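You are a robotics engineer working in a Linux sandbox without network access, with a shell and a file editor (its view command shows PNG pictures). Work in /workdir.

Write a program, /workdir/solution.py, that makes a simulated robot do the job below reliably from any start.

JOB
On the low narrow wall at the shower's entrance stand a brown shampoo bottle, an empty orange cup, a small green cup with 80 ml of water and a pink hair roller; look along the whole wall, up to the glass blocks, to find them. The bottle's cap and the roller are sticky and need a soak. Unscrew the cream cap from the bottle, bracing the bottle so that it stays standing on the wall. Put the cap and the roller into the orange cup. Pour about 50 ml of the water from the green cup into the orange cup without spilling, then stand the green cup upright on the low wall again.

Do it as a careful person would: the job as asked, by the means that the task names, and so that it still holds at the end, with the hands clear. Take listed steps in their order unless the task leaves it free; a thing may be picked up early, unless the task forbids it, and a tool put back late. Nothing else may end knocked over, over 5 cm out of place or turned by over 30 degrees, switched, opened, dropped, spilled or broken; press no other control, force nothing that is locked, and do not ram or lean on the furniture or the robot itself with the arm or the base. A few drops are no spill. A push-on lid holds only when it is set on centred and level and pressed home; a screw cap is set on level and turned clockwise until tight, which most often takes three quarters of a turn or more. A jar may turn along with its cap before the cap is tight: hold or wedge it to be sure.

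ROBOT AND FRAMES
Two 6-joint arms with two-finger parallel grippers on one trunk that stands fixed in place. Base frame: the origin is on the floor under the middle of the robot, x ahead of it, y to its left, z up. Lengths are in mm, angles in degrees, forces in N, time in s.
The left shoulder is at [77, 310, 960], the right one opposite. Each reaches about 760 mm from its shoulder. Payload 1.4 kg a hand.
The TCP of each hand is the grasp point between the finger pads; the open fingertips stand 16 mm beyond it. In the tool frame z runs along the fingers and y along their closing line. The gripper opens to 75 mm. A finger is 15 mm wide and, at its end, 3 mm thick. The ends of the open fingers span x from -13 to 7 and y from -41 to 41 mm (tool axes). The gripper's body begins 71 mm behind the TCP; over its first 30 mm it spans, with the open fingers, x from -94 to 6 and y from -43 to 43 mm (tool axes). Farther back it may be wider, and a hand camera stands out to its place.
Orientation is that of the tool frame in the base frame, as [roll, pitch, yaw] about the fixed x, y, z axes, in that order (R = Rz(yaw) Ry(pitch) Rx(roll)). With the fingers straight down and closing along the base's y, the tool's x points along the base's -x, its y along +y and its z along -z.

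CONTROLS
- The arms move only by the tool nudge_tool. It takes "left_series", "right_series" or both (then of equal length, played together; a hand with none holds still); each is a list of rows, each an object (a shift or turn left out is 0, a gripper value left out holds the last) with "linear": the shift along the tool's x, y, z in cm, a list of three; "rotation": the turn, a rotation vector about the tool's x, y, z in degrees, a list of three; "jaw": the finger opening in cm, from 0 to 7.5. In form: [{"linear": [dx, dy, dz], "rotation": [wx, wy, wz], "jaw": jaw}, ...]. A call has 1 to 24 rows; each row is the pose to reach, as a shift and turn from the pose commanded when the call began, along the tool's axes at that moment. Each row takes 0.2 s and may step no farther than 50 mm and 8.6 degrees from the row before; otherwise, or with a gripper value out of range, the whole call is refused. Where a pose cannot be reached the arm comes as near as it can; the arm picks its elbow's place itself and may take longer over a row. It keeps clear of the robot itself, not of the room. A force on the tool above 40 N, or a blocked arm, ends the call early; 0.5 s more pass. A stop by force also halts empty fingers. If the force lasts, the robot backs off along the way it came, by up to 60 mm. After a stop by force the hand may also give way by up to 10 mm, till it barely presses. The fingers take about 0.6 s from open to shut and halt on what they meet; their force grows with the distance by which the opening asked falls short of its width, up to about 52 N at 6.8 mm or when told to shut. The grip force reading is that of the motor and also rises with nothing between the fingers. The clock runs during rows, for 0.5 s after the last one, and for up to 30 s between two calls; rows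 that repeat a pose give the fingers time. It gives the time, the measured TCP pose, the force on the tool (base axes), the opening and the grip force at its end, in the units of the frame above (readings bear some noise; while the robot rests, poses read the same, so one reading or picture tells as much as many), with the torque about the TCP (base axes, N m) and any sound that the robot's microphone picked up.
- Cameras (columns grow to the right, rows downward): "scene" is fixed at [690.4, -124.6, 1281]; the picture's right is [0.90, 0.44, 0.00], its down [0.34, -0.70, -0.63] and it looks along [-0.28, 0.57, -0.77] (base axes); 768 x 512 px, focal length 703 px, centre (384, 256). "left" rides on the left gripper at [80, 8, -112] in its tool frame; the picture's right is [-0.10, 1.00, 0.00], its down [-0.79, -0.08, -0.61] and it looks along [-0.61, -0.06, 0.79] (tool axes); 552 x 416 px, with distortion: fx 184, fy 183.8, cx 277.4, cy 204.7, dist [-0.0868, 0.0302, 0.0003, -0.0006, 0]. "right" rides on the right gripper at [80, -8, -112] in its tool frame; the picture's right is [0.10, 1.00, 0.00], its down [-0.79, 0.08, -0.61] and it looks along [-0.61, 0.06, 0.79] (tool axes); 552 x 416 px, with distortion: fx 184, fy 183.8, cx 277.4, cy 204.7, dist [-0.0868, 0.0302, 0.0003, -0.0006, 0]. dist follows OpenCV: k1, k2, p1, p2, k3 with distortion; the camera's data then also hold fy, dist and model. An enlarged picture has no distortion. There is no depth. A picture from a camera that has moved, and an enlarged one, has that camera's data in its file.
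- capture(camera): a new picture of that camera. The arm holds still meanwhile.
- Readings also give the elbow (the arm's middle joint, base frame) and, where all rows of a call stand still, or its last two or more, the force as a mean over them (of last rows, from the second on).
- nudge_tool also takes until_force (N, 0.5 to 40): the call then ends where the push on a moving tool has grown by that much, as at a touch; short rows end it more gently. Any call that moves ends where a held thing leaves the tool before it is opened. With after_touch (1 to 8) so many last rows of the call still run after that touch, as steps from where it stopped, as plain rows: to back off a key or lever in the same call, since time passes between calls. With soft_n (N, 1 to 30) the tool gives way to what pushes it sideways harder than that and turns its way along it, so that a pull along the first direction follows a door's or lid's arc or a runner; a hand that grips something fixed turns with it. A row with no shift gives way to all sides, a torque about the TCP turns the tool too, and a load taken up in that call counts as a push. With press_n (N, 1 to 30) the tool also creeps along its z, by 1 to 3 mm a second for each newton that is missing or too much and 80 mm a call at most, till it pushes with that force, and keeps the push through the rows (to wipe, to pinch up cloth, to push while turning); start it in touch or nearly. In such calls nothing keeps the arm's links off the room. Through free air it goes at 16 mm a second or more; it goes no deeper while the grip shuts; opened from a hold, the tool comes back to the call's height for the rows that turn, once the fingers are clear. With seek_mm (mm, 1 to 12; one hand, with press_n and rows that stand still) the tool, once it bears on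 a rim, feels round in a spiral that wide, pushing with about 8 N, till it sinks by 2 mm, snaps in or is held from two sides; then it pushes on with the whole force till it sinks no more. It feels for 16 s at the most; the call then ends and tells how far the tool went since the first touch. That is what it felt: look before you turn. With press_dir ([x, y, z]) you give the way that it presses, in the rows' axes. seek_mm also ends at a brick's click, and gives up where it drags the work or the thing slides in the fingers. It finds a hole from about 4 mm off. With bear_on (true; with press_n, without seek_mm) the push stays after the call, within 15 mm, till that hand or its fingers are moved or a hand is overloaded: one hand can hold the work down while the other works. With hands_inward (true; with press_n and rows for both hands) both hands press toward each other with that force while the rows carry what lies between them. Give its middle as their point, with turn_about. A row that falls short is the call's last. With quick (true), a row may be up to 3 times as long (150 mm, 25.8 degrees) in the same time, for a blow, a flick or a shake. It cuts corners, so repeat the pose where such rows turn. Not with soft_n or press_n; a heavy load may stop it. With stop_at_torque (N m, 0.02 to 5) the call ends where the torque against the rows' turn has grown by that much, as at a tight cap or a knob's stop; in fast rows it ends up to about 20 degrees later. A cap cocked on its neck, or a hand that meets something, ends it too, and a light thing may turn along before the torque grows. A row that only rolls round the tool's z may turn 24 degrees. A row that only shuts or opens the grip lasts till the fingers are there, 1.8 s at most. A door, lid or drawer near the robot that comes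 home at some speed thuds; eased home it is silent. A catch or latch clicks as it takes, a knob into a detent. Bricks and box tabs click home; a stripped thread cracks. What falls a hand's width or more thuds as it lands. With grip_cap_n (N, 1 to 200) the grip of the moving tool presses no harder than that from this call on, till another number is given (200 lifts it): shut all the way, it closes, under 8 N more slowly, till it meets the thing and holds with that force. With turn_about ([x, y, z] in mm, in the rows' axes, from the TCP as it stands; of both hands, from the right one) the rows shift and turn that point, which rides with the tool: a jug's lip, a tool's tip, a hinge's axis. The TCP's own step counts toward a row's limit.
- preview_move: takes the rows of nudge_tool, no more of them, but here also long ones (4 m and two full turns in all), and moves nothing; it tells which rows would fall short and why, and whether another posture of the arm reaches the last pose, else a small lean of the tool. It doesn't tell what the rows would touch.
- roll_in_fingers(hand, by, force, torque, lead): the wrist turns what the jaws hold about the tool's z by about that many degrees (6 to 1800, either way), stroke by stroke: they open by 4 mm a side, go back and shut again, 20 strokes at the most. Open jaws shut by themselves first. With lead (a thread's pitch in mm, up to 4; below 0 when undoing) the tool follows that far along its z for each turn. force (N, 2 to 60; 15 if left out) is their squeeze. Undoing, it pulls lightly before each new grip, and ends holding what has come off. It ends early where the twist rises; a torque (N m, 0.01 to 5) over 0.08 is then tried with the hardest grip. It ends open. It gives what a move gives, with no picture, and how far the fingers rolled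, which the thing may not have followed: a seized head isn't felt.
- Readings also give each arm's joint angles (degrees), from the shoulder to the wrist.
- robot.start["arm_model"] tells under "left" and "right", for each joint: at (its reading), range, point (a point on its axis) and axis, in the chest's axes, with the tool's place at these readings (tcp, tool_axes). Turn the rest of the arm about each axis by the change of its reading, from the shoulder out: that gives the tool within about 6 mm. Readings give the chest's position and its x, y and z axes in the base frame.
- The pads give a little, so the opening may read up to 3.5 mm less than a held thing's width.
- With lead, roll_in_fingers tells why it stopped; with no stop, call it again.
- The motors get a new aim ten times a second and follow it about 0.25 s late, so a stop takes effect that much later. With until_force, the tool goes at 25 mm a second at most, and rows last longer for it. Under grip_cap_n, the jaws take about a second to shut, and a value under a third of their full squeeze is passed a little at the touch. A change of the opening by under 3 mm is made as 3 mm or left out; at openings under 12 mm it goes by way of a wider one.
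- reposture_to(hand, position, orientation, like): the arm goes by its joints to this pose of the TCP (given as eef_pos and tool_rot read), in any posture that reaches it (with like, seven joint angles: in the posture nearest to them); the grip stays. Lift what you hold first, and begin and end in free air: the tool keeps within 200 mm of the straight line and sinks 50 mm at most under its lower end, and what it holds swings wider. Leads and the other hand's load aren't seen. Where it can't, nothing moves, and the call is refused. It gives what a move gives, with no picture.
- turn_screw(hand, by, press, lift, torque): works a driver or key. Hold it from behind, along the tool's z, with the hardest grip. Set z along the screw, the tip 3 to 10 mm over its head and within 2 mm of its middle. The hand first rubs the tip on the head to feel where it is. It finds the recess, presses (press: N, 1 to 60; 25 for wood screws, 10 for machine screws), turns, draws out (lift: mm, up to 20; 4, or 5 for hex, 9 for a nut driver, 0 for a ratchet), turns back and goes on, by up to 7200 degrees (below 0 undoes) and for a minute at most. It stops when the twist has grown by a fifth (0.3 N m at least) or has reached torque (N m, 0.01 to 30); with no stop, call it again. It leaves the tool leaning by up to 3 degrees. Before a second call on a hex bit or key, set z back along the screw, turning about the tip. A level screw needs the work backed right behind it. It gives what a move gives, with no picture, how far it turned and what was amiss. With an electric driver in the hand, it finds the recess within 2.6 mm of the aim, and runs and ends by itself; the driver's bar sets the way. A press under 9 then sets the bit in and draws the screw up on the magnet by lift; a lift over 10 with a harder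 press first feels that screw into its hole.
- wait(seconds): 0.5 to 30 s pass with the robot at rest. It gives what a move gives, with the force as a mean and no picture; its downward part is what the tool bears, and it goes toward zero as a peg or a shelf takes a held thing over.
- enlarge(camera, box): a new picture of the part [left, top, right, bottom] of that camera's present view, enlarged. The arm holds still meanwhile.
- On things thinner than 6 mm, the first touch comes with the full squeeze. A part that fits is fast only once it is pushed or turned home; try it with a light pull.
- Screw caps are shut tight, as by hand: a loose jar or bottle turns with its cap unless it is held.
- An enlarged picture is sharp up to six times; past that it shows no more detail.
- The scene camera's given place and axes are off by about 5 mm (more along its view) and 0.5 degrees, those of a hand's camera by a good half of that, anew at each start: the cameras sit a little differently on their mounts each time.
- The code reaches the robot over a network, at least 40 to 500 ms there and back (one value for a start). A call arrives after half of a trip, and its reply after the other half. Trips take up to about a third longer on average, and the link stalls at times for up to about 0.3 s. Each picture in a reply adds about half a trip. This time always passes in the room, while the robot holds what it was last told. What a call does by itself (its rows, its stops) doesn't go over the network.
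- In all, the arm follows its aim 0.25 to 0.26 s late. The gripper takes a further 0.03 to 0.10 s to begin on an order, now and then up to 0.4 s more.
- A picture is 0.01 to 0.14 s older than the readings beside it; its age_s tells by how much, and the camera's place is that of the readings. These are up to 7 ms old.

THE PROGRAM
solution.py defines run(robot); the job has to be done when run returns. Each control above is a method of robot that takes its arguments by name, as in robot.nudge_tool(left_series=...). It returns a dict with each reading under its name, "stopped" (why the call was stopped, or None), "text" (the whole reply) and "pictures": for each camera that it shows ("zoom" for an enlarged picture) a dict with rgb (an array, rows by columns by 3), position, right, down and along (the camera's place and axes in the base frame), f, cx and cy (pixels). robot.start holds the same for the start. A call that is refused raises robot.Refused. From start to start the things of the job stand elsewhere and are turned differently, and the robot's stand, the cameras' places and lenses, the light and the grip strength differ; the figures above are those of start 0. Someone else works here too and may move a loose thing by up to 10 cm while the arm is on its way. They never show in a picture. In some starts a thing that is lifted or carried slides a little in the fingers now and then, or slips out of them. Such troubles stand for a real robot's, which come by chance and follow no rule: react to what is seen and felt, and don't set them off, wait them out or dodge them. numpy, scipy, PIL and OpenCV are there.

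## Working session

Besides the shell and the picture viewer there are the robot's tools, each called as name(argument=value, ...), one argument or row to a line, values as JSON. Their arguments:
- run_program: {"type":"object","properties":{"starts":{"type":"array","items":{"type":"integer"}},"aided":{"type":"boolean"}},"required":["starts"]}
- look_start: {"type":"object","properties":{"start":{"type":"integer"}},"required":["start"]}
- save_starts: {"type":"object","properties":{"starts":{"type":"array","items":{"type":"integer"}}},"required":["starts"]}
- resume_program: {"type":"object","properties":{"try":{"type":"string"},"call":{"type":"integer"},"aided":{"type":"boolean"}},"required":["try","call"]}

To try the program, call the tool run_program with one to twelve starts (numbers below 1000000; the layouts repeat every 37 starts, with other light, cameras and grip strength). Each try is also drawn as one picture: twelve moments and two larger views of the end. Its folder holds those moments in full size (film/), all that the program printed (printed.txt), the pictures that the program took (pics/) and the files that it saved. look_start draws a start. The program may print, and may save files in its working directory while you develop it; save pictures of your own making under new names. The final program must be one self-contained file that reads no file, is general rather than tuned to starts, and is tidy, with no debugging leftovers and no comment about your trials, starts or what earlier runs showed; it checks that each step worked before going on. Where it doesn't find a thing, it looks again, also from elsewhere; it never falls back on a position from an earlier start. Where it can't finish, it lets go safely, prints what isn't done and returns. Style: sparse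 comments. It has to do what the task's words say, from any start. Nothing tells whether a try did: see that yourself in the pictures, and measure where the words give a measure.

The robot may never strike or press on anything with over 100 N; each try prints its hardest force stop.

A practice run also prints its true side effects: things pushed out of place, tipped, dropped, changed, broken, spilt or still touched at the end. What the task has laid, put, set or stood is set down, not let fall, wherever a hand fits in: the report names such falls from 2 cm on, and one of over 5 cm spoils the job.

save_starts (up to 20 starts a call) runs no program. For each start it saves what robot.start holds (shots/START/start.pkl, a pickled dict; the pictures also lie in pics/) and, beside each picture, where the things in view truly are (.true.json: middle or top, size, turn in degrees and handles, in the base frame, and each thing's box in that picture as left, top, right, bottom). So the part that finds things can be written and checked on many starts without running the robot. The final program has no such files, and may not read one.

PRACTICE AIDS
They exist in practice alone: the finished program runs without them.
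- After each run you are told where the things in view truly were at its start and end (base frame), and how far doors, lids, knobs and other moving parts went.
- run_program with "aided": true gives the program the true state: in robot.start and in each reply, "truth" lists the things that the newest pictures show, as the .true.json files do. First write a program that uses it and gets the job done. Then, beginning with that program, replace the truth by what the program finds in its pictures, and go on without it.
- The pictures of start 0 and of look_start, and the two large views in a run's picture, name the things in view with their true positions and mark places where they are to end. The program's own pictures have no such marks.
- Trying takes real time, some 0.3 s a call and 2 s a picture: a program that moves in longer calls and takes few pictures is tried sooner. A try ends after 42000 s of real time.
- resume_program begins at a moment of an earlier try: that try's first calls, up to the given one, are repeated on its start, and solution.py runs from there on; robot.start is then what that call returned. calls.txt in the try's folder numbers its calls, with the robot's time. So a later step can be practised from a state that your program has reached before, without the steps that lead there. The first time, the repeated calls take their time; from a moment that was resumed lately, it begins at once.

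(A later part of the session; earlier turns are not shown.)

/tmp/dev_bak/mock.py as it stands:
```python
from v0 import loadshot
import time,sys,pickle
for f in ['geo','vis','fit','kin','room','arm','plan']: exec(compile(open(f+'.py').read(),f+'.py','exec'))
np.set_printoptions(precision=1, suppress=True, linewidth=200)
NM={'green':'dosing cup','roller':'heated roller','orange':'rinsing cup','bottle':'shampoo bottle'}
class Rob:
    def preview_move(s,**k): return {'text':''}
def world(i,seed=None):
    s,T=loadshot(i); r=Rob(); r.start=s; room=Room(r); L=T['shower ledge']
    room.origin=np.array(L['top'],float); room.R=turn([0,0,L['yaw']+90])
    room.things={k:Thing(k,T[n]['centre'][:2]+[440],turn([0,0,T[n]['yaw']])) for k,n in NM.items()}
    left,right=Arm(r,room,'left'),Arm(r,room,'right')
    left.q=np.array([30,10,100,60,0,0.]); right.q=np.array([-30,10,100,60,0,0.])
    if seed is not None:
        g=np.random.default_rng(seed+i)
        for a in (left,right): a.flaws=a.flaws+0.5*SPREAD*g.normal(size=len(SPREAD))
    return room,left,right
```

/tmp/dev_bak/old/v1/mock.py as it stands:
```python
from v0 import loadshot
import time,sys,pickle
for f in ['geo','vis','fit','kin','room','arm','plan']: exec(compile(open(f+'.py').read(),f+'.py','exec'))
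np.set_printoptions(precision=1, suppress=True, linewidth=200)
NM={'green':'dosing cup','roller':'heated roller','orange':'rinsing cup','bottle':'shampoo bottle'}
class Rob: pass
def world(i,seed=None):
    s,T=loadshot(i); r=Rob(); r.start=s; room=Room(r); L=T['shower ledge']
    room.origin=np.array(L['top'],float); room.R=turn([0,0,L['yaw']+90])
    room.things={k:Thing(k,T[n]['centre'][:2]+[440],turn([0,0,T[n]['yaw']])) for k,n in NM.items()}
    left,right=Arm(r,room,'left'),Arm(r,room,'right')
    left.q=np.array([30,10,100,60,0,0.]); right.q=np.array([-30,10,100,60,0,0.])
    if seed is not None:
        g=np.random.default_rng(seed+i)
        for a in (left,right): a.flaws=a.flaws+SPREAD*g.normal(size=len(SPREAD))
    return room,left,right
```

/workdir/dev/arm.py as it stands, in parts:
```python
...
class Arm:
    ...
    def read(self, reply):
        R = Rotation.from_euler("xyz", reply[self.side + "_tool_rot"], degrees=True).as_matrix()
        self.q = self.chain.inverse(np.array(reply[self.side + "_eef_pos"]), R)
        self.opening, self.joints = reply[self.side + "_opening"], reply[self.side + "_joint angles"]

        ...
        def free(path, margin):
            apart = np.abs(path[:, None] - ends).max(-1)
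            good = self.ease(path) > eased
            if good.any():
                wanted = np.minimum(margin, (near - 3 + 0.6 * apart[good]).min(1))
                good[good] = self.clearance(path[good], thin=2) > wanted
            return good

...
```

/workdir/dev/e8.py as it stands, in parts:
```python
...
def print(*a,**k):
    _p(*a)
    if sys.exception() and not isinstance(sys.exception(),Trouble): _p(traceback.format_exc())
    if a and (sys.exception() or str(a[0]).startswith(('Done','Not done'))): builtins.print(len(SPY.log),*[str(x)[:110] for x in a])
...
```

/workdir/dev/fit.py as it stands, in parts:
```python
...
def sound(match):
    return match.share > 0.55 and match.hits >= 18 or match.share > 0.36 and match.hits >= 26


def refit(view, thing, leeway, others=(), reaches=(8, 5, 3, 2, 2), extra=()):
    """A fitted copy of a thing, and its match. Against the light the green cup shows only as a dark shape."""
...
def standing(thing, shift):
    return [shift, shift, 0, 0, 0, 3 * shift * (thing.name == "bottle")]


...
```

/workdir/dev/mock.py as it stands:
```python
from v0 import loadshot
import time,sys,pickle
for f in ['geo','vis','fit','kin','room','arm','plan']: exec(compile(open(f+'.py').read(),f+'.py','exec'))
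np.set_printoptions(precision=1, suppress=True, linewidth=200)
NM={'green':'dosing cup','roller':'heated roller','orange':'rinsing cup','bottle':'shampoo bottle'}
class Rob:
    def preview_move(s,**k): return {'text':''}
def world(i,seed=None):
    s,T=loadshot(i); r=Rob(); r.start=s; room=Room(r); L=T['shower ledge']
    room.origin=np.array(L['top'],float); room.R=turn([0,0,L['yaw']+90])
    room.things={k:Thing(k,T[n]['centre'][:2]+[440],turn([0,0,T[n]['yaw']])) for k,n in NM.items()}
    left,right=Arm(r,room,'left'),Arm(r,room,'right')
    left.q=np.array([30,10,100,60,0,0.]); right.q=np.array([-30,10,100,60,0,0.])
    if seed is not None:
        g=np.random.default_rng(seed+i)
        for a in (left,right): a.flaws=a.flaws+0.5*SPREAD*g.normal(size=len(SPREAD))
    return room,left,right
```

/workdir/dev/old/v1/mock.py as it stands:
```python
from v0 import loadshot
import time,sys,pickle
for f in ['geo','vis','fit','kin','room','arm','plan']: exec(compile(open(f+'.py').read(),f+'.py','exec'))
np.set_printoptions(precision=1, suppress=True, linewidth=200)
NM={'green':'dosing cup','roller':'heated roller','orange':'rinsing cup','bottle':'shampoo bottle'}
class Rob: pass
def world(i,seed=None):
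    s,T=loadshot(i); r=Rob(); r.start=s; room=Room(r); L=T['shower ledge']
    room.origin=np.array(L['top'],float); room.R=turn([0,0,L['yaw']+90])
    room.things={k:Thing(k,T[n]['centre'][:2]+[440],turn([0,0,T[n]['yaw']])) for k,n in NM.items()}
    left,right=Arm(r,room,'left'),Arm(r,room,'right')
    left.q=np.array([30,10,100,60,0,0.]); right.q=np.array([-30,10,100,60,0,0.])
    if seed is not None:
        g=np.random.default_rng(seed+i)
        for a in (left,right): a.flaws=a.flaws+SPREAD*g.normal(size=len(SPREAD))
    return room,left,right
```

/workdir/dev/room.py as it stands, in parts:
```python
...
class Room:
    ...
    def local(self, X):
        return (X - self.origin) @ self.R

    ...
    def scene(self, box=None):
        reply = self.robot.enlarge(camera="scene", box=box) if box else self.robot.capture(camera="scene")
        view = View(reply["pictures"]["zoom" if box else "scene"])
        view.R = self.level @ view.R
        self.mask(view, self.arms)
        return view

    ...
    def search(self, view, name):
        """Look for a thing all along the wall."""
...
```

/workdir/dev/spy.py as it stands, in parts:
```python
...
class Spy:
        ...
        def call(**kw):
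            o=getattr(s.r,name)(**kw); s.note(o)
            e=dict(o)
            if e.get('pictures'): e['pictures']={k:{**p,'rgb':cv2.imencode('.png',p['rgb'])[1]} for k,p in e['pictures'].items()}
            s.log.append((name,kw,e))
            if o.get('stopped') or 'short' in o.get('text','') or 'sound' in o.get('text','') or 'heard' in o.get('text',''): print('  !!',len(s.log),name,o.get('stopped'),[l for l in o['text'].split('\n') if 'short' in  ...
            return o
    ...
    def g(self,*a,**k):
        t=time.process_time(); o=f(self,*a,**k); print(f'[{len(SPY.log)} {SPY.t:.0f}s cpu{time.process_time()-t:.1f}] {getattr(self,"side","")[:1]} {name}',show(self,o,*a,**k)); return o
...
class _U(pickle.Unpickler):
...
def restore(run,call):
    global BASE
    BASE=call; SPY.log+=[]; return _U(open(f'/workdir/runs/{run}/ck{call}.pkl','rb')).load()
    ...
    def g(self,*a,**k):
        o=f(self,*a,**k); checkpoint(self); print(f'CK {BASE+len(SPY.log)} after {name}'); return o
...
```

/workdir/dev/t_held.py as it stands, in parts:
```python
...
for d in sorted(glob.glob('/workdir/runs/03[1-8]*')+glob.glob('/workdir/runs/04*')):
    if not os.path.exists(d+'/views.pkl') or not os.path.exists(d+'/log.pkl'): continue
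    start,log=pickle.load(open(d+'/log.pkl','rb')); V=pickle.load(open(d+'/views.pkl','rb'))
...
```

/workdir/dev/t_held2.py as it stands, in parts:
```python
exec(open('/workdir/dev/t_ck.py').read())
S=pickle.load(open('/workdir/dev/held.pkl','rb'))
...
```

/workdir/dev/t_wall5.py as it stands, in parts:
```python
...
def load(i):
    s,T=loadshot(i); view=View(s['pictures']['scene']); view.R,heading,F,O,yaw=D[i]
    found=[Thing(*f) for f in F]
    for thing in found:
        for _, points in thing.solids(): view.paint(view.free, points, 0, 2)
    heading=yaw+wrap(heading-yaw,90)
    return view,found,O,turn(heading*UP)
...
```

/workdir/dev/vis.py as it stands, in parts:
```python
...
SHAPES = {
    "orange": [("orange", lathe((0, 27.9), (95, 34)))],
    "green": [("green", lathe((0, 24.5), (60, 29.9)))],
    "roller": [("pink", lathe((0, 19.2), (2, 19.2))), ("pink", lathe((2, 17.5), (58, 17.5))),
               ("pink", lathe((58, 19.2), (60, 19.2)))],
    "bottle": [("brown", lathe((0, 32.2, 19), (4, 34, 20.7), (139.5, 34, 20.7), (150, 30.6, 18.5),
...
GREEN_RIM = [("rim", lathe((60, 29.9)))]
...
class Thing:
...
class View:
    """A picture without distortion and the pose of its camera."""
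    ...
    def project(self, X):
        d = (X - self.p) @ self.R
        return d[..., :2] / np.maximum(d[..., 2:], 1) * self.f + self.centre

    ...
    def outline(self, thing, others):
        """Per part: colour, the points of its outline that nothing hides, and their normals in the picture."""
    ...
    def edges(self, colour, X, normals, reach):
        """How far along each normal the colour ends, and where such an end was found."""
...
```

```bash
cd /workdir/runs/050_start52; awk '/measure/{f=1} f' trace.txt | cut -c1-260 | head -70
```

```text
[419 636s cpu0.5]  measure 61.1
[420 640s cpu0.0] l jaw (75,) 74.6
[423 648s cpu0.0] l travel q [-18.  56. 102.  28.  -9. -55.] err [-0.07, 0.16, -0.47, -0.34, 0.14, -0.27]
[424 648s cpu0.1]  survey unseen  moved 
[425 648s] l look o0.93/52 g1.00/39 b1.00/34 vague 1.7 jump [ 0.7  0.2 -1.9  0.4 -0.  -0.1] things 0.9 0.8 0.7
[427 652s cpu0.0] l travel q [-18.  84.  86.  16.  -9. -56.] err [-0.04, 0.1, 0.01, -0.04, -0.25, 0.39]
[428 652s cpu0.2]  survey unseen {'green'} moved 
[429 654s cpu0.0] l line [368.3 143.1 526.2] miss [ 1.5 -0.3  0.3 -0.1 -0.1  0.1]
[430 654s] l look o0.83/91 g0.91/61 b0.92/77 vague 1.3 jump [-0.7 -1.5  1.3 -0.   0.  -0.2] things 0.7 1.2 2.3
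[431 656s cpu0.0] l line [365.1 140.7 496.6] miss [-1.1  0.2 -0.1 -0.  -0.  -0. ]
[432 656s] l look o0.78/86 g0.75/49 b1.00/51 vague 1.1 jump [ 0.2  0.2  0.1  0.  -0.   0.1] things 1.2 1.0 0.7
[434 660s cpu0.0] l line [361.6 136.9 472. ] miss [-0.2 -0.2 -0.2 -0.   0.  -0.1]
[435 660s] l look o0.56/53 g0.54/33 b1.00/42 vague 1.1 jump [-0.3  0.2 -0.4  0.2  0.   0.1] things 0.4 0.6 0.4
[437 662s cpu0.0] l line [362.2 136.7 472. ] miss [-0.5 -0.4 -0.5  0.  -0.1  0. ]
[438 665s cpu0.0] l jaw (0, 32) 55.4
[440 668s cpu0.0] l line [364.2 136.  477.8] miss [ 1.3 -0.3 -0.2 -0.  -0.1 -0.1]
[441 668s] l look held 0.81/116 [-7.4 -0.1 31.8] [ 11.1   0.  -56.2] o0.73/80 b1.00/49 vague 1.1 jump [ 0.3 -0.3  0.2 -0.  -0.1 -0. ] things 0.5 0.4
CK 441 after pick
[441 668s cpu1.4]  pick green l57h32/40/100 green[362, 132, 476] y80 t0
[444 676s cpu0.1] l travel q [-20.  93.  61.  33. -11. -58.] err [0.06, -0.18, -0.21, 0.81, 0.11, 0.08]
[445 676s cpu0.2]  survey unseen {'orange'} moved 
[446 676s] l look held 0.75/109 [-5.8 -0.  31.5] [ 10.1   0.2 -56.4] o1.00/110 b1.00/68 vague 1.2 jump [ 0.6 -0.2  0.5 -0.1 -0.1 -0. ] things 0.3 0.7
[449 683s cpu0.2]  survey unseen  moved ['orange']
Trouble: moved: orange
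[451 685s cpu0.1]  survey unseen  moved 
[452 689s cpu0.0] l line [405.1  96.1 590.6] miss [ 0.7 -1.6  0.3  0.2 -0.8 -0.4]
[453 689s] l look held 0.72/107 [-5.3 -0.5 29.8] [  8.   -0.  -56.7] o0.00/0 b0.95/71 vague 1.3 jump [-0.1  0.2  0.8  0.   0.   0. ] things 0.0 0.3
Trouble: something holds the left arm back
[457 696s cpu0.1]  survey unseen  moved 
[458 697s cpu0.0] l line [388.   73.9 549.8] miss [ 0.  -2.3  0.4 -1.  -0.1 -0.1]
[459 697s] l look held 0.21/29 [-5.3 -0.5 29.8] [  8.   -0.  -56.7] o0.01/1 b1.00/67 vague 1.4 jump [-0.1 -0.6  1.2 -0.2  0.1  0. ] things 0.0 0.4
  !! 461 nudge_tool stopped in row 6 (left hand): the force on the tool passed its limit at 44 N (the readings are from after the stop); the commanded pose is now the measured one []
Trouble: the left arm was stopped: stopped in row 6 (left hand): the force on the tool passed its limit at 44 N (the readings are from after the stop); the commanded pose is now the measured one
[463 702s cpu0.2]  survey unseen {'orange'} moved 
[464 703s cpu0.0] l line [378.2  71.9 554.6] miss [-1.4 -0.1 -0.2 -0.   0.6 -0.2]
[465 703s] l look held 0.24/35 [-5.3 -0.5 29.8] [  8.   -0.  -56.7] o0.00/0 b0.96/73 vague 1.4 jump [-0.9 -0.2 -0.6 -0.1  0.2  0. ] things 0.0 1.4
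  !! 467 nudge_tool stopped in row 10 (left hand): the force on the tool passed its limit at 41 N (the readings are from after the stop); the commanded pose is now the measured one []
Trouble: the left arm was stopped: stopped in row 10 (left hand): the force on the tool passed its limit at 41 N (the readings are from after the stop); the commanded pose is now the measured one
[469 709s cpu0.1]  survey unseen  moved 
[470 711s cpu0.0] l line [366.7  71.7 555.7] miss [ 6.5 -5.7 -1.6 -1.  -1.6  0.2]
[471 711s] l look held 0.26/39 [-5.3 -0.5 29.8] [  8.   -0.  -56.7] o0.01/1 b0.93/71 vague 1.4 jump [-1.3 -0.3 -0.4 -0.   0.   0. ] things 0.0 1.5
  !! 473 nudge_tool stopped in row 11 (left hand): the force on the tool passed its limit at 40 N (the readings are from after the stop); the commanded pose is now the measured one []
Trouble: the left arm was stopped: stopped in row 11 (left hand): the force on the tool passed its limit at 40 N (the readings are from after the stop); the commanded pose is now the measured one
[475 716s cpu0.1]  survey unseen  moved 
[476 718s cpu0.0] l line [374.   57.9 554.5] miss [-2.9 -0.9 -1.7  0.2  0.8  0.2]
[477 718s] l look held 0.26/41 [-5.3 -0.5 29.8] [  8.   -0.  -56.7] o0.00/0 b0.93/71 vague 1.4 jump [-0.4  0.1 -0.1  0.1  0.1 -0.1] things 0.0 0.5
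Trouble: something holds the left arm back
[481 724s cpu0.1]  survey unseen  moved 
[482 726s cpu0.0] l line [367.1  50.  548. ] miss [-2.9 -1.4  0.4 -0.6  0.6  0.3]
[483 726s] l look held 0.28/45 [-5.3 -0.5 29.8] [  8.   -0.  -56.7] o0.00/0 b0.95/71 vague 1.4 jump [-1.9 -0.1  1.5 -0.   0.2  0. ] things 0.0 3.3
  !! 485 nudge_tool stopped in row 4 (left hand): the force on the tool passed its limit at 40 N (the readings are from after the stop); the commanded pose is now the measured one []
Trouble: the left arm was stopped: stopped in row 4 (left hand): the force on the tool passed its limit at 40 N (the readings are from after the stop); the commanded pose is now the measured one
[487 730s cpu0.2]  survey unseen {'orange'} moved 
[488 732s cpu0.0] l line [355.9  47.9 543.9] miss [ 0.6 -0.8  0.7  0.  -0.1 -0.2]
[489 732s] l look held 0.19/29 [-5.3 -0.5 29.8] [  8.   -0.  -56.7] o0.01/1 b0.93/70 vague 1.4 jump [-1.  -0.4 -0.9 -0.  -0.1  0. ] things 0.0 0.2
Trouble: something holds the left arm back
[493 737s cpu0.2]  survey unseen {'orange'} moved 
[494 739s cpu0.0] l line [361.5  39.4 538.1] miss [-2.5 -1.1  1.7 -1.5  1.3 -0.1]
[495 739s] l look held 0.18/27 [-5.3 -0.5 29.8] [  8.   -0.  -56.7] o0.01/1 b0.94/66 vague 1.4 jump [ 0.2 -0.   0.9 -0.   0.  -0. ] things 0.0 1.5
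  !! 497 nudge_tool stopped in row 4 (left hand): the force on the tool passed its limit at 43 N (the readings are from after the stop); the commanded pose is now the measured one []
Trouble: the left arm was stopped: stopped in row 4 (left hand): the force on the tool passed its limit at 43 N (the readings are from after the stop); the commanded pose is now the measured one
[499 743s cpu0.2]  survey unseen {'orange'} moved 
[500 745s cpu0.0] l line [350.3  38.8 543.3] miss [ 6.8 -3.8  0.5 -0.4 -1.7  0.2]
[501 745s] l look held 0.19/30 [-5.3 -0.5 29.8] [  8.   -0.  -56.7] o0.10/9 b0.93/70 vague 1.4 jump [-1.9 -0.7 -0.8 -0.   0.   0.1] things 0.0 1.4
Trouble: something holds the left arm back
[505 750s cpu0.1]  survey unseen {'orange'} moved 
[506 752s cpu0.0] l line [356.2  31.5 537.3] miss [-2.6 -2.1  2.8 -1.5  1.2  0.3]
[507 752s] l look held 0.03/4 [-5.3 -0.5 29.8] [  8.   -0.  -56.7] o0.16/15 b0.94/64 vague 1.4 jump [-1.6 -0.1  1.   0.   0.1 -0. ] things 0.0 2.7
  !! 509 nudge_tool stopped in row 5 (left hand): the force on the tool passed its limit at 42 N (the readings are from after the stop); the commanded pose is now the measured one []
Trouble: the left arm was stopped: stopped in row 5 (left hand): the force on the tool passed its limit at 42 N (the readings are from after the stop); the commanded pose is now the measured one
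```

View /workdir/runs/050_start52/film.png

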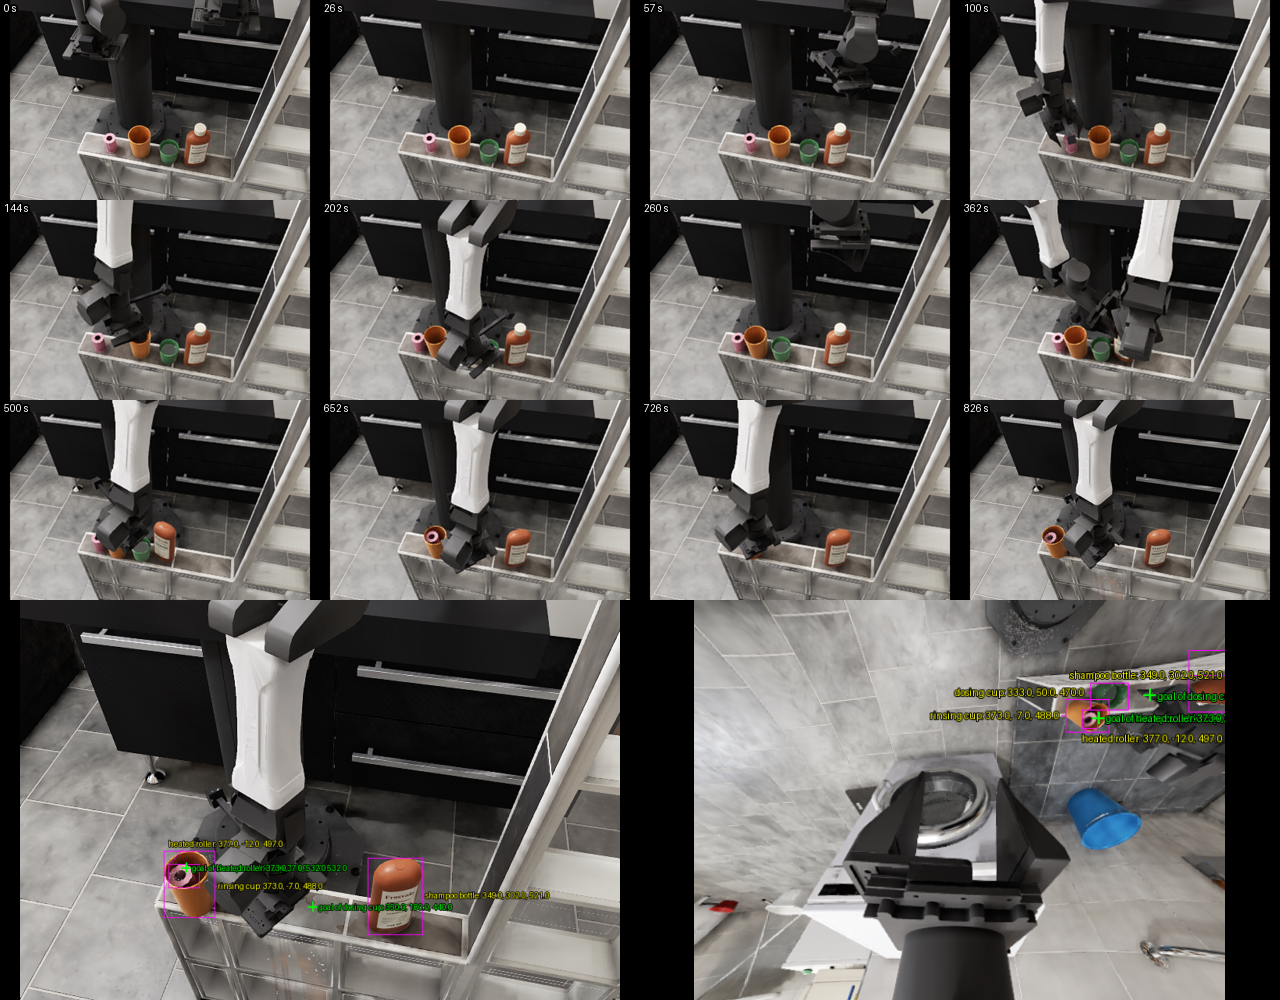

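```bash
cd /workdir/dev; cat pic.py; cat t_ck.py; python3 - <<'E'
import pickle,numpy as np
start,log=pickle.load(open('/workdir/runs/050_start52/log.pkl','rb'))
for i in range(436,462):
    n,kw,o=log[i]
    T={t['name']:t for t in o.get('truth',[]) or []}
    print(i+1,n,o.get('t'),o.get('left_eef_pos'),o.get('left_opening'),[(k[:5],T[k]['centre'],T[k]['tilt']) for k in('rinsing cup','dosing cup') if k in T])
E
```

```text
import pickle,sys,cv2,numpy as np
d=sys.argv[1]; import glob; d=glob.glob('/workdir/runs/'+d+'*')[0]
start,log=pickle.load(open(d+'/log.pkl','rb')); ims=[]
for a in sys.argv[2:]:
    n,*box=map(int,a.split(','))
    p=list(log[n-1][2]['pictures'].values())[0]; im=cv2.imdecode(p['rgb'],1)[...,::-1]
    if box: im=im[box[1]:box[3],box[0]:box[2]]
    ims.append(cv2.resize(im,None,fx=400/im.shape[0],fy=400/im.shape[0],interpolation=cv2.INTER_CUBIC))
cv2.imwrite('/tmp/p.png',np.hstack(ims))
import sys,os
os.chdir('/tmp/replay'); __name__='solution'
exec(open('/workdir/solution.py').read()); print=builtins.print
class R0: start={}; Refused=Exception
SPY=Spy(R0)
437 nudge_tool 662.3 [354.4, 131.7, 471.4] 74.6 [('rinsi', [361.0, 57.0, 488.0], 0), ('dosin', [358.0, 134.0, 470.0], 0)]
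438 nudge_tool 664.6 [356.9, 131.2, 471.9] 55.4 [('rinsi', [361.0, 57.0, 488.0], 0), ('dosin', [361.0, 132.0, 470.0], 0)]
439 nudge_tool 666.4 [353.1, 132.2, 474.8] 55.4 [('rinsi', [361.0, 57.0, 488.0], 0), ('dosin', [357.0, 134.0, 473.0], 0)]
440 nudge_tool 667.5 [358.3, 131.0, 477.7] 55.4 [('rinsi', [361.0, 57.0, 488.0], 0), ('dosin', [362.0, 132.0, 476.0], 0)]
441 enlarge None None None [('rinsi', [361.0, 57.0, 488.0], 0), ('dosin', [362.0, 132.0, 476.0], 0)]
442 preview_move None None None [('rinsi', [361.0, 57.0, 488.0], 0), ('dosin', [362.0, 132.0, 476.0], 0)]
443 nudge_tool 671.8 [366.3, 127.7, 572.8] 55.4 [('rinsi', [361.0, 57.0, 488.0], 0), ('dosin', [371.0, 130.0, 571.0], 1)]
444 nudge_tool 675.5 [412.0, 102.8, 530.1] 55.1 [('rinsi', [361.0, 57.0, 488.0], 0), ('dosin', [417.0, 106.0, 529.0], 2)]
445 enlarge None None None [('rinsi', [361.0, 57.0, 488.0], 0), ('dosin', [416.0, 106.0, 529.0], 2)]
446 enlarge None None None [('rinsi', [361.0, 57.0, 488.0], 0), ('dosin', [416.0, 106.0, 529.0], 2)]
447 nudge_tool 679.8 [404.5, 96.8, 541.6] 54.8 [('rinsi', [361.0, 57.0, 488.0], 0), ('dosin', [408.0, 100.0, 542.0], 10)]
448 nudge_tool 683.2 [397.7, 91.5, 559.2] 54.8 [('rinsi', [361.0, 57.0, 488.0], 0), ('dosin', [401.0, 95.0, 560.0], 26)]
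449 enlarge None None None [('rinsi', [361.0, 57.0, 488.0], 0), ('dosin', [401.0, 95.0, 560.0], 26)]
450 wait 685.2 [397.8, 91.3, 559.3] 54.8 [('rinsi', [361.0, 57.0, 488.0], 0), ('dosin', [401.0, 94.0, 560.0], 26)]
451 enlarge None None None [('rinsi', [361.0, 57.0, 488.0], 0), ('dosin', [401.0, 94.0, 560.0], 26)]
452 nudge_tool 688.9 [399.2, 91.0, 590.6] 54.8 [('rinsi', [361.0, 57.0, 488.0], 0), ('dosin', [404.0, 92.0, 590.0], 1)]
453 enlarge None None None [('rinsi', [361.0, 57.0, 488.0], 0), ('dosin', [404.0, 92.0, 590.0], 1)]
454 preview_move None None None [('rinsi', [361.0, 57.0, 488.0], 0), ('dosin', [404.0, 92.0, 590.0], 1)]
455 nudge_tool 693.9 [380.5, 68.3, 549.1] 52.5 [('rinsi', [361.0, 56.0, 487.0], 0), ('dosin', [391.0, 77.0, 565.0], 3)]
456 wait 695.5 [380.1, 67.9, 549.1] 52.1 [('rinsi', [360.0, 55.0, 487.0], 0), ('dosin', [391.0, 76.0, 565.0], 3)]
457 enlarge None None None [('rinsi', [360.0, 55.0, 487.0], 0), ('dosin', [391.0, 76.0, 565.0], 3)]
458 nudge_tool 697.3 [380.1, 65.7, 549.3] 52.1 [('rinsi', [360.0, 54.0, 487.0], 0), ('dosin', [390.0, 73.0, 565.0], 2)]
459 enlarge None None None [('rinsi', [360.0, 54.0, 487.0], 0), ('dosin', [390.0, 73.0, 565.0], 2)]
460 preview_move None None None [('rinsi', [360.0, 54.0, 487.0], 0), ('dosin', [390.0, 73.0, 565.0], 1)]
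461 nudge_tool 700.0 [368.6, 67.0, 553.0] 52.1 [('rinsi', [361.0, 52.0, 489.0], 3), ('dosin', [378.0, 74.0, 566.0], 2)]
462 wait 701.6 [370.2, 66.5, 552.8] 52.1 [('rinsi', [362.0, 51.0, 489.0], 2), ('dosin', [379.0, 74.0, 566.0], 2)]
```

```bash
cd /workdir/dev; python3 pic.py 050_start52 445 446 449 451 453 457
```

```text
(no output)
```

View /tmp/p.png

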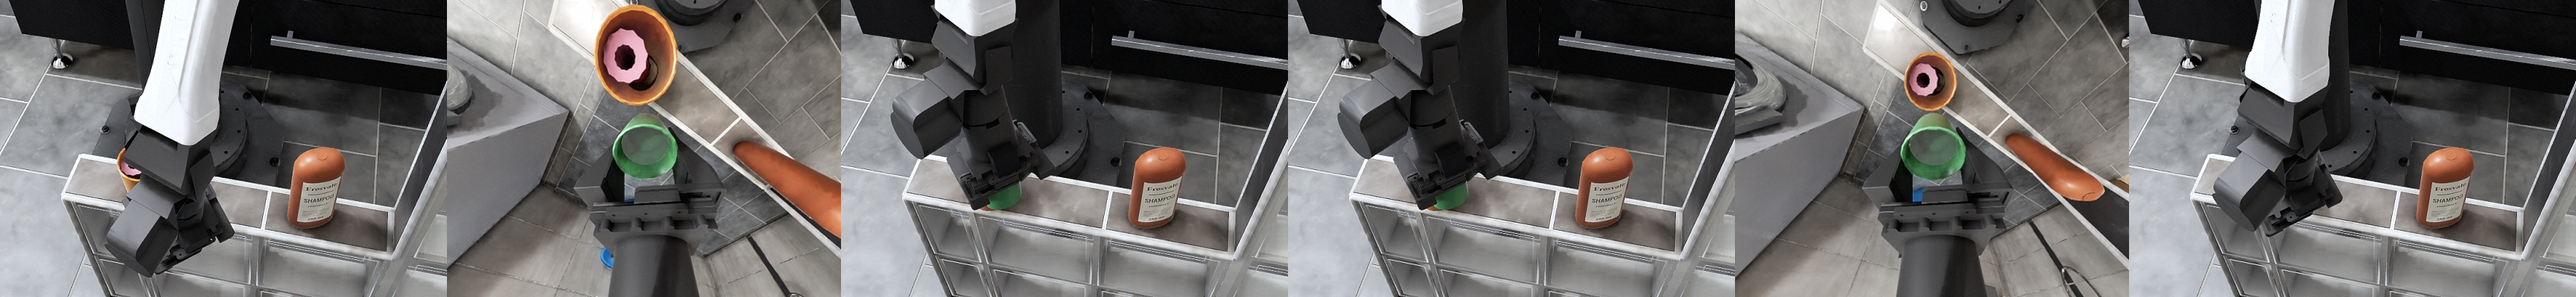

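```bash
cd /workdir/dev; cat > /tmp/t.py <<'E'
exec(open('/workdir/dev/t_ck.py').read())
job=restore('050_start52',441); room=job.room
start,log=pickle.load(open('/workdir/runs/050_start52/log.pkl','rb'))
def rep(n):
    o=dict(log[n-1][2]); o['pictures']={k:{**p,'rgb':cv2.imdecode(p['rgb'],1)} for k,p in (o.get('pictures') or {}).items()}; return o
for a in job.arms: a.read(rep(448))
class R:
    def enlarge(s,**k): return rep(449)
room.robot=R(); view=room.scene(room.box)
print({k:(t.p,room.local(t.p)) for k,t in room.things.items()})
k=room.things['orange']; print(refit(view,k,standing(k,4),room.things.values(),(4,3,2,2))[1])
t=room.search(view,'orange'); print(t.p,refit(view,t,standing(t,4),room.things.values(),(4,3,2,2))[1])
E
python3 /tmp/t.py; grep -h "survey" ../runs/04[14]*/trace.txt ../runs/050*/trace.txt | grep -v "moved $" | cut -c1-100 | head -40; grep -l "survey.*moved \[" ../runs/04[14]*/trace.txt ../runs/050*/trace.txt
```

```text
{'orange': (array([364.3,  60.2, 440. ]), array([-122. ,  -10.1,    0. ])), 'bottle': (array([353.6, 308.9, 440. ]), array([126.6,   1.8,   0. ]))}
Match(share=0.0, hits=0, total=0)
[334.4 302.6 440. ] Match(share=0.6, hits=21, total=35)
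[341 527s cpu0.3]  survey unseen  moved ['bottle']
[329 537s cpu0.2]  survey unseen  moved ['roller']
[369 607s cpu0.2]  survey unseen  moved ['roller']
[59 113s cpu0.2]  survey unseen  moved ['roller']
[49 95s cpu0.2]  survey unseen  moved ['roller']
[51 97s cpu0.2]  survey unseen  moved ['roller']
[449 683s cpu0.2]  survey unseen  moved ['orange']
[545 795s cpu0.2]  survey unseen  moved ['orange']
../runs/041_start0/trace.txt
../runs/041_start20/trace.txt
../runs/041_start35/trace.txt
../runs/044_start41/trace.txt
../runs/044_start52/trace.txt
../runs/050_start52/trace.txt
```

```bash
cd /workdir/runs; grep -B14 -A6 "^Trouble" 050_start67/trace.txt | cut -c1-220; echo; grep -B12 -A6 "^Trouble" 050_start73/trace.txt | cut -c1-220
```

```text
[397 690s cpu0.6]  measure 62.6
[398 695s cpu0.0] l jaw (75,) 74.9
[401 703s cpu0.0] l travel q [-14.  53. 112.  16.  -1. -57.] err [-0.07, 0.22, -0.25, 0.09, 0.03, -0.27]
[402 703s cpu0.2]  survey unseen  moved 
[403 703s] l look o0.83/53 g0.81/34 b0.91/42 vague 1.6 jump [-2.4 -1.4  0.2 -0.1  0.7 -0. ] things 1.2 0.7 0.4
[405 709s cpu0.0] l travel q [-15.  80.  98.   3.  -1. -57.] err [-0.24, 0.39, -0.41, 0.29, 0.09, -0.11]
[406 709s cpu0.1]  survey unseen  moved 
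[411 716s cpu0.0] l line [360.8 187.8 527. ] miss [ 0.6 -1.1 -0.1 -0.1 -0.2 -0.2]
[412 716s] l look o0.93/101 g0.64/45 b0.82/72 vague 1.3 jump [-0.3 -0.4  0.4  0.1  0.2  0.1] things 0.5 0.0 1.3
[413 719s cpu0.0] l line [360.8 187.8 497. ] miss [ 0.4 -0.1  0.3 -0.  -0.2 -0.1]
[414 719s] l look o0.90/90 g0.49/33 b0.72/62 vague 1.1 jump [-0.2 -0.2  0.  -0.   0.1 -0. ] things 0.4 0.2 0.3
[419 728s cpu0.0] l line [361. 188. 472.] miss [ 0.1 -0.2 -0.1  0.  -0.3  0.1]
[420 728s] l look o0.89/66 g0.22/15 b0.66/39 vague 1.1 jump [-0.1 -0.  -0.4  0.  -0.  -0. ] things 0.5 0.0 0.5
[421 728s cpu0.2]  survey unseen {'green'} moved 
Trouble: the green does not show where it was
[423 731s cpu0.1]  survey unseen {'green'} moved 
[424 733s cpu0.0] l jaw (75,) 74.9
[429 747s cpu0.0] l travel q [ 22. -31. 123.  59.  -6. -52.] err [0.07, -1.18, 0.44, -0.19, -0.16, 0.23]
[430 747s cpu0.1]  survey unseen  moved 
[430 747s cpu0.5]  recover orange[360, 107, 488] y-47 t0 green[365, 182, 470] y-149 t0 bottle[353, 385, 521] y32 t0
[431 747s cpu0.1]  survey unseen  moved 

[120 161s cpu0.0] l travel q [  0.  48. 123.   7.   2.  31.] err [-0.12, -0.37, 0.57, -0.39, 0.29, 0.01]
[121 161s cpu0.2]  survey unseen  moved 
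[122 161s] l look g0.83/35 b0.87/84 r0.00/0 o0.97/33 vague 1.5 jump [-0.6  0.7  1.4  0.1  0.2 -0. ] things 0.7 0.3 0.0 0.8
[124 165s cpu0.0] l travel q [  0.  78. 108.  -7.   2.  31.] err [0.27, 0.24, -0.13, -0.1, -0.26, 0.29]
[125 165s cpu0.4]  survey unseen {'bottle'} moved 
[129 170s cpu0.0] l line [340.8 330.7 527. ] miss [ 1.2 -0.5 -0.1 -0.1 -0.2 -0.2]
[130 170s] l look g0.67/48 b0.62/43 r0.00/0 o0.93/51 vague 1.3 jump [-0.1  0.4 -0.3 -0.1  0.1 -0. ] things 0.1 0.4 0.0 1.1
[131 172s cpu0.0] l line [340.8 330.6 497. ] miss [ 0.9  0.1  0.7  0.1 -0.2 -0.1]
[132 172s] l look g0.53/37 b0.00/0 r0.00/0 o0.86/61 vague 1.3 jump [ 0.2  0.1  0.3 -0.  -0.1 -0. ] things 0.6 0.0 0.0 0.9
[137 178s cpu0.0] l line [340.8 331.2 472. ] miss [-3.1  0.2 -0.6  0.   0.3 -0.1]
[138 178s] l look g0.20/14 b0.00/0 r0.00/0 o0.84/74 vague 1.3 jump [-0.1  0.  -0.8  0.1  0.   0. ] things 0.0 0.0 0.0 0.7
[139 178s cpu0.4]  survey unseen {'bottle', 'green'} moved 
Trouble: the green does not show where it was
[141 180s cpu0.4]  survey unseen {'bottle', 'green'} moved 
[142 182s cpu0.0] l jaw (75,) 75.1
[147 193s cpu0.0] l travel q [ -3. -22. 118.  52.   8.  50.] err [0.04, -0.78, 0.58, 0.01, -0.08, -0.01]
[148 193s cpu0.2]  survey unseen  moved 
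[148 193s cpu0.9]  recover green[342, 328, 470] y-94 t0 bottle[341, 411, 521] y-137 t0 roller[359, 35, 470] y9 t0 orange[359, 96, 488] y-86 t0
[149 198s cpu0.0] l jaw (75,) 75.1
```

```bash
cd /workdir/dev; cat > ovl.py <<'E'
# ovl.py RUN call... : hand pictures with model outlines
import sys,pickle,glob
from mock import *
d=glob.glob('/workdir/runs/'+sys.argv[1]+'*')[0]
start,log=pickle.load(open(d+'/log.pkl','rb')); V={v[0]:v for v in pickle.load(open(d+'/views.pkl','rb'))}; ims=[]
for a in sys.argv[2:]:
    n,*box=map(int,a.split(','))
    p=dict(list(log[n-1][2]['pictures'].values())[0]); p['rgb']=cv2.imdecode(p['rgb'],1); view=View(p); _,view.p,view.R,free,things=V[n]
    view.free=np.unpackbits(free)[:view.free.size].reshape(view.free.shape).astype(np.float32)
    im=cv2.resize(p['rgb'],None,fx=2,fy=2,interpolation=cv2.INTER_CUBIC); T=[Thing(a,b,c,SHAPES[a][:k]) for a,b,c,k in things]
    for t in T:
        for c,X,N in view.outline(t,T):
            off,f=view.edges(c,X,N,5)
            for q,o,ff,nn in zip(view.project(X),off,f,N):
                cv2.circle(im,(2*q+.5).round().astype(int).tolist(),2,(0,0,255) if ff and abs(o)<2 else (255,0,0),-1)
    if box: im=im[2*box[1]:2*box[3],2*box[0]:2*box[2]]
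    ims.append(cv2.resize(im,None,fx=600/im.shape[0],fy=600/im.shape[0],interpolation=cv2.INTER_AREA)[...,::-1])
cv2.imwrite('/tmp/p.png',np.hstack(ims))
E
python3 ovl.py 050_start67 412,230,120,540,400 414,230,120,540,400 420,230,120,540,400
python3 - <<'E'
import pickle,numpy as np
for r,c,k in (('041_start0',341,'shampoo bottle'),('041_start20',329,'heated roller'),('041_start35',369,'heated roller'),('044_start41',59,'heated roller'),('044_start52',51,'heated roller')):
    start,log=pickle.load(open(f'/workdir/runs/{r}/log.pkl','rb')); last=None; out=[]
    for i in range(c-25,c+3):
        for t in log[i][2].get('truth',[]) or []:
            if t['name']==k and (last is None or np.abs(np.subtract(t['centre'],last)).max()>3): last=t['centre']; out.append((i+1,last))
    print(r,c,out)
E
```

```text
041_start0 341 [(317, [460.0, 255.0, 521.0]), (333, [467.0, 271.0, 544.0]), (334, [470.0, 285.0, 521.0])]
041_start20 329 [(305, [243.0, -235.0, 470.0]), (328, [288.0, -209.0, 470.0]), (329, [298.0, -203.0, 470.0])]
041_start35 369 [(345, [329.0, -113.0, 470.0]), (368, [346.0, -66.0, 470.0])]
044_start41 59 [(35, [371.0, -6.0, 470.0]), (45, [340.0, -8.0, 470.0])]
044_start52 51 [(27, [354.0, 32.0, 470.0]), (48, [356.0, -22.0, 470.0]), (49, [356.0, -27.0, 470.0]), (50, [356.0, -35.0, 470.0])]
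```

View /tmp/p.png

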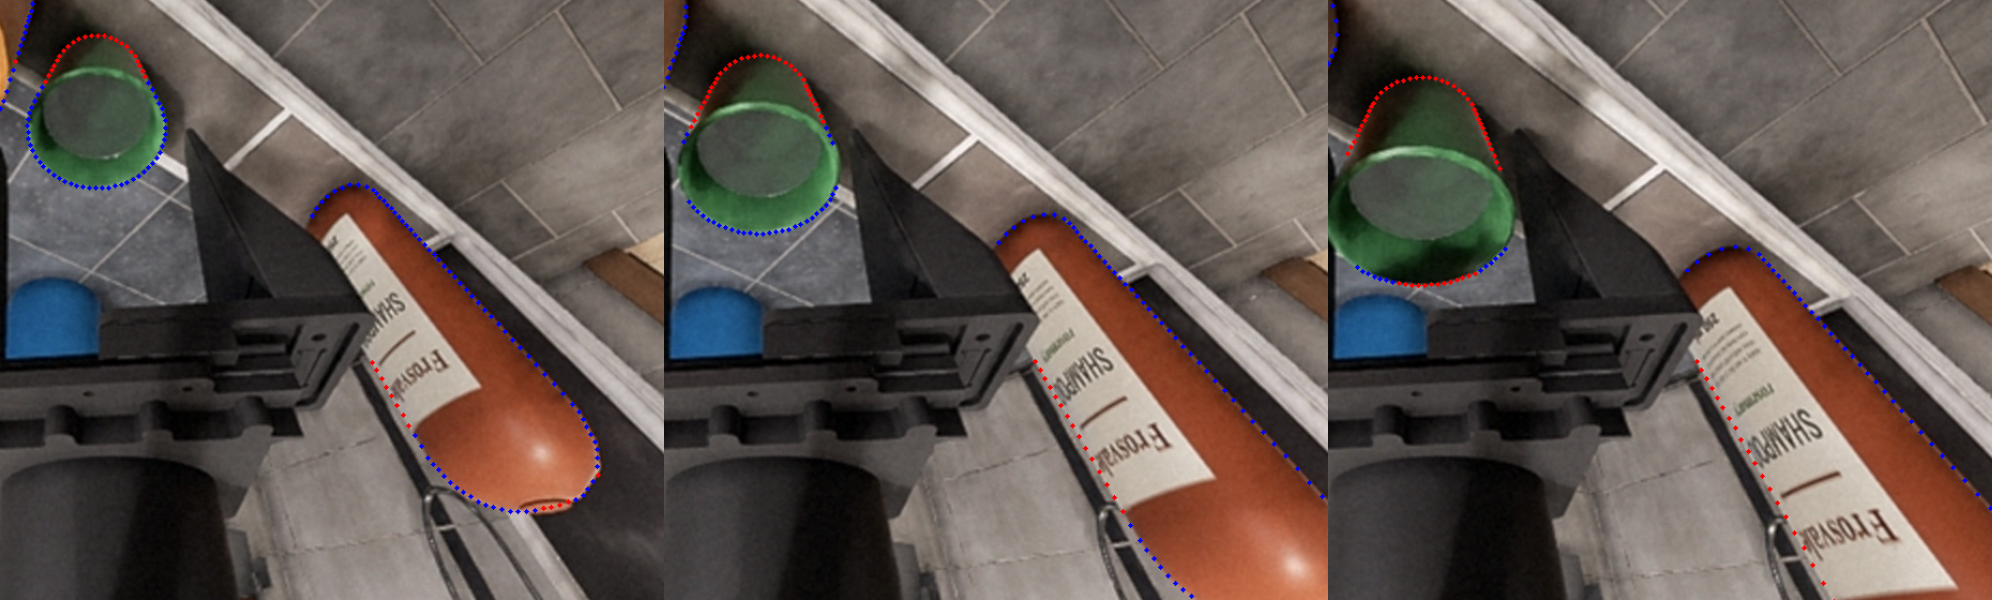

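```bash
cd /workdir/dev; cat > t_rim.py <<'E'
import sys,pickle,glob
from mock import *
rows=[]
for d in sorted(glob.glob('/workdir/runs/050_*')):
    start,log=pickle.load(open(d+'/log.pkl','rb'))
    for n,vp,vR,free,things in pickle.load(open(d+'/views.pkl','rb')):
        T=[Thing(a,b,c,SHAPES[a][:k]) for a,b,c,k in things]; g=[t for t in T if t.name=='green' and abs(t.p[2]-440)<1e-3]
        if not g or np.linalg.norm(vp-g[0].p)>450: continue
        p=dict(list(log[n-1][2]['pictures'].values())[0]); p['rgb']=cv2.imdecode(p['rgb'],1); view=View(p); view.p,view.R=vp,vR
        view.free=np.unpackbits(free)[:view.free.size].reshape(view.free.shape).astype(np.float32)
        a,ma=refit(view,g[0],standing(g[0],2),T,(5,3,2,2)); b,mb=refit(view,g[0],standing(g[0],2),T,(5,3,2,2),extra=GREEN_RIM)
        if ma.total>15: rows.append((np.linalg.norm(vp-g[0].p),ma.share,ma.hits,sound(ma),mb.share,mb.hits,sound(mb),np.linalg.norm(a.p-b.p),ma.total))
rows=np.array(rows); np.set_printoptions(precision=2)
for lo,hi in (0,180),(180,210),(210,260),(260,330),(330,450):
    r=rows[(rows[:,0]>lo)&(rows[:,0]<=hi)]; print(lo,hi,len(r),r[:,1:].mean(0),'min',r[:,[1,4]].min(0),'maxd',r[:,7].max())
E
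python3 t_rim.py
```

```text
0 180 50 [ 0.62 34.44  0.86  0.69 68.62  0.96  0.54 57.28] min [0.2  0.15] maxd 3.068987518910216
180 210 76 [ 0.72 50.25  0.91  0.78 86.05  0.99  0.28 67.34] min [0.   0.07] maxd 1.0961381117522806
210 260 117 [ 0.8  53.95  0.96  0.85 87.75  1.    0.17 67.02] min [0.36 0.39] maxd 0.8472899353174593
260 330 172 [ 0.62 28.78  0.59  0.62 44.06  0.68  0.48 45.81] min [0. 0.] maxd 4.227390044326998
330 450 189 [ 0.7  26.04  0.68  0.68 38.43  0.75  0.63 36.79] min [0. 0.] maxd 5.902546511703204
```

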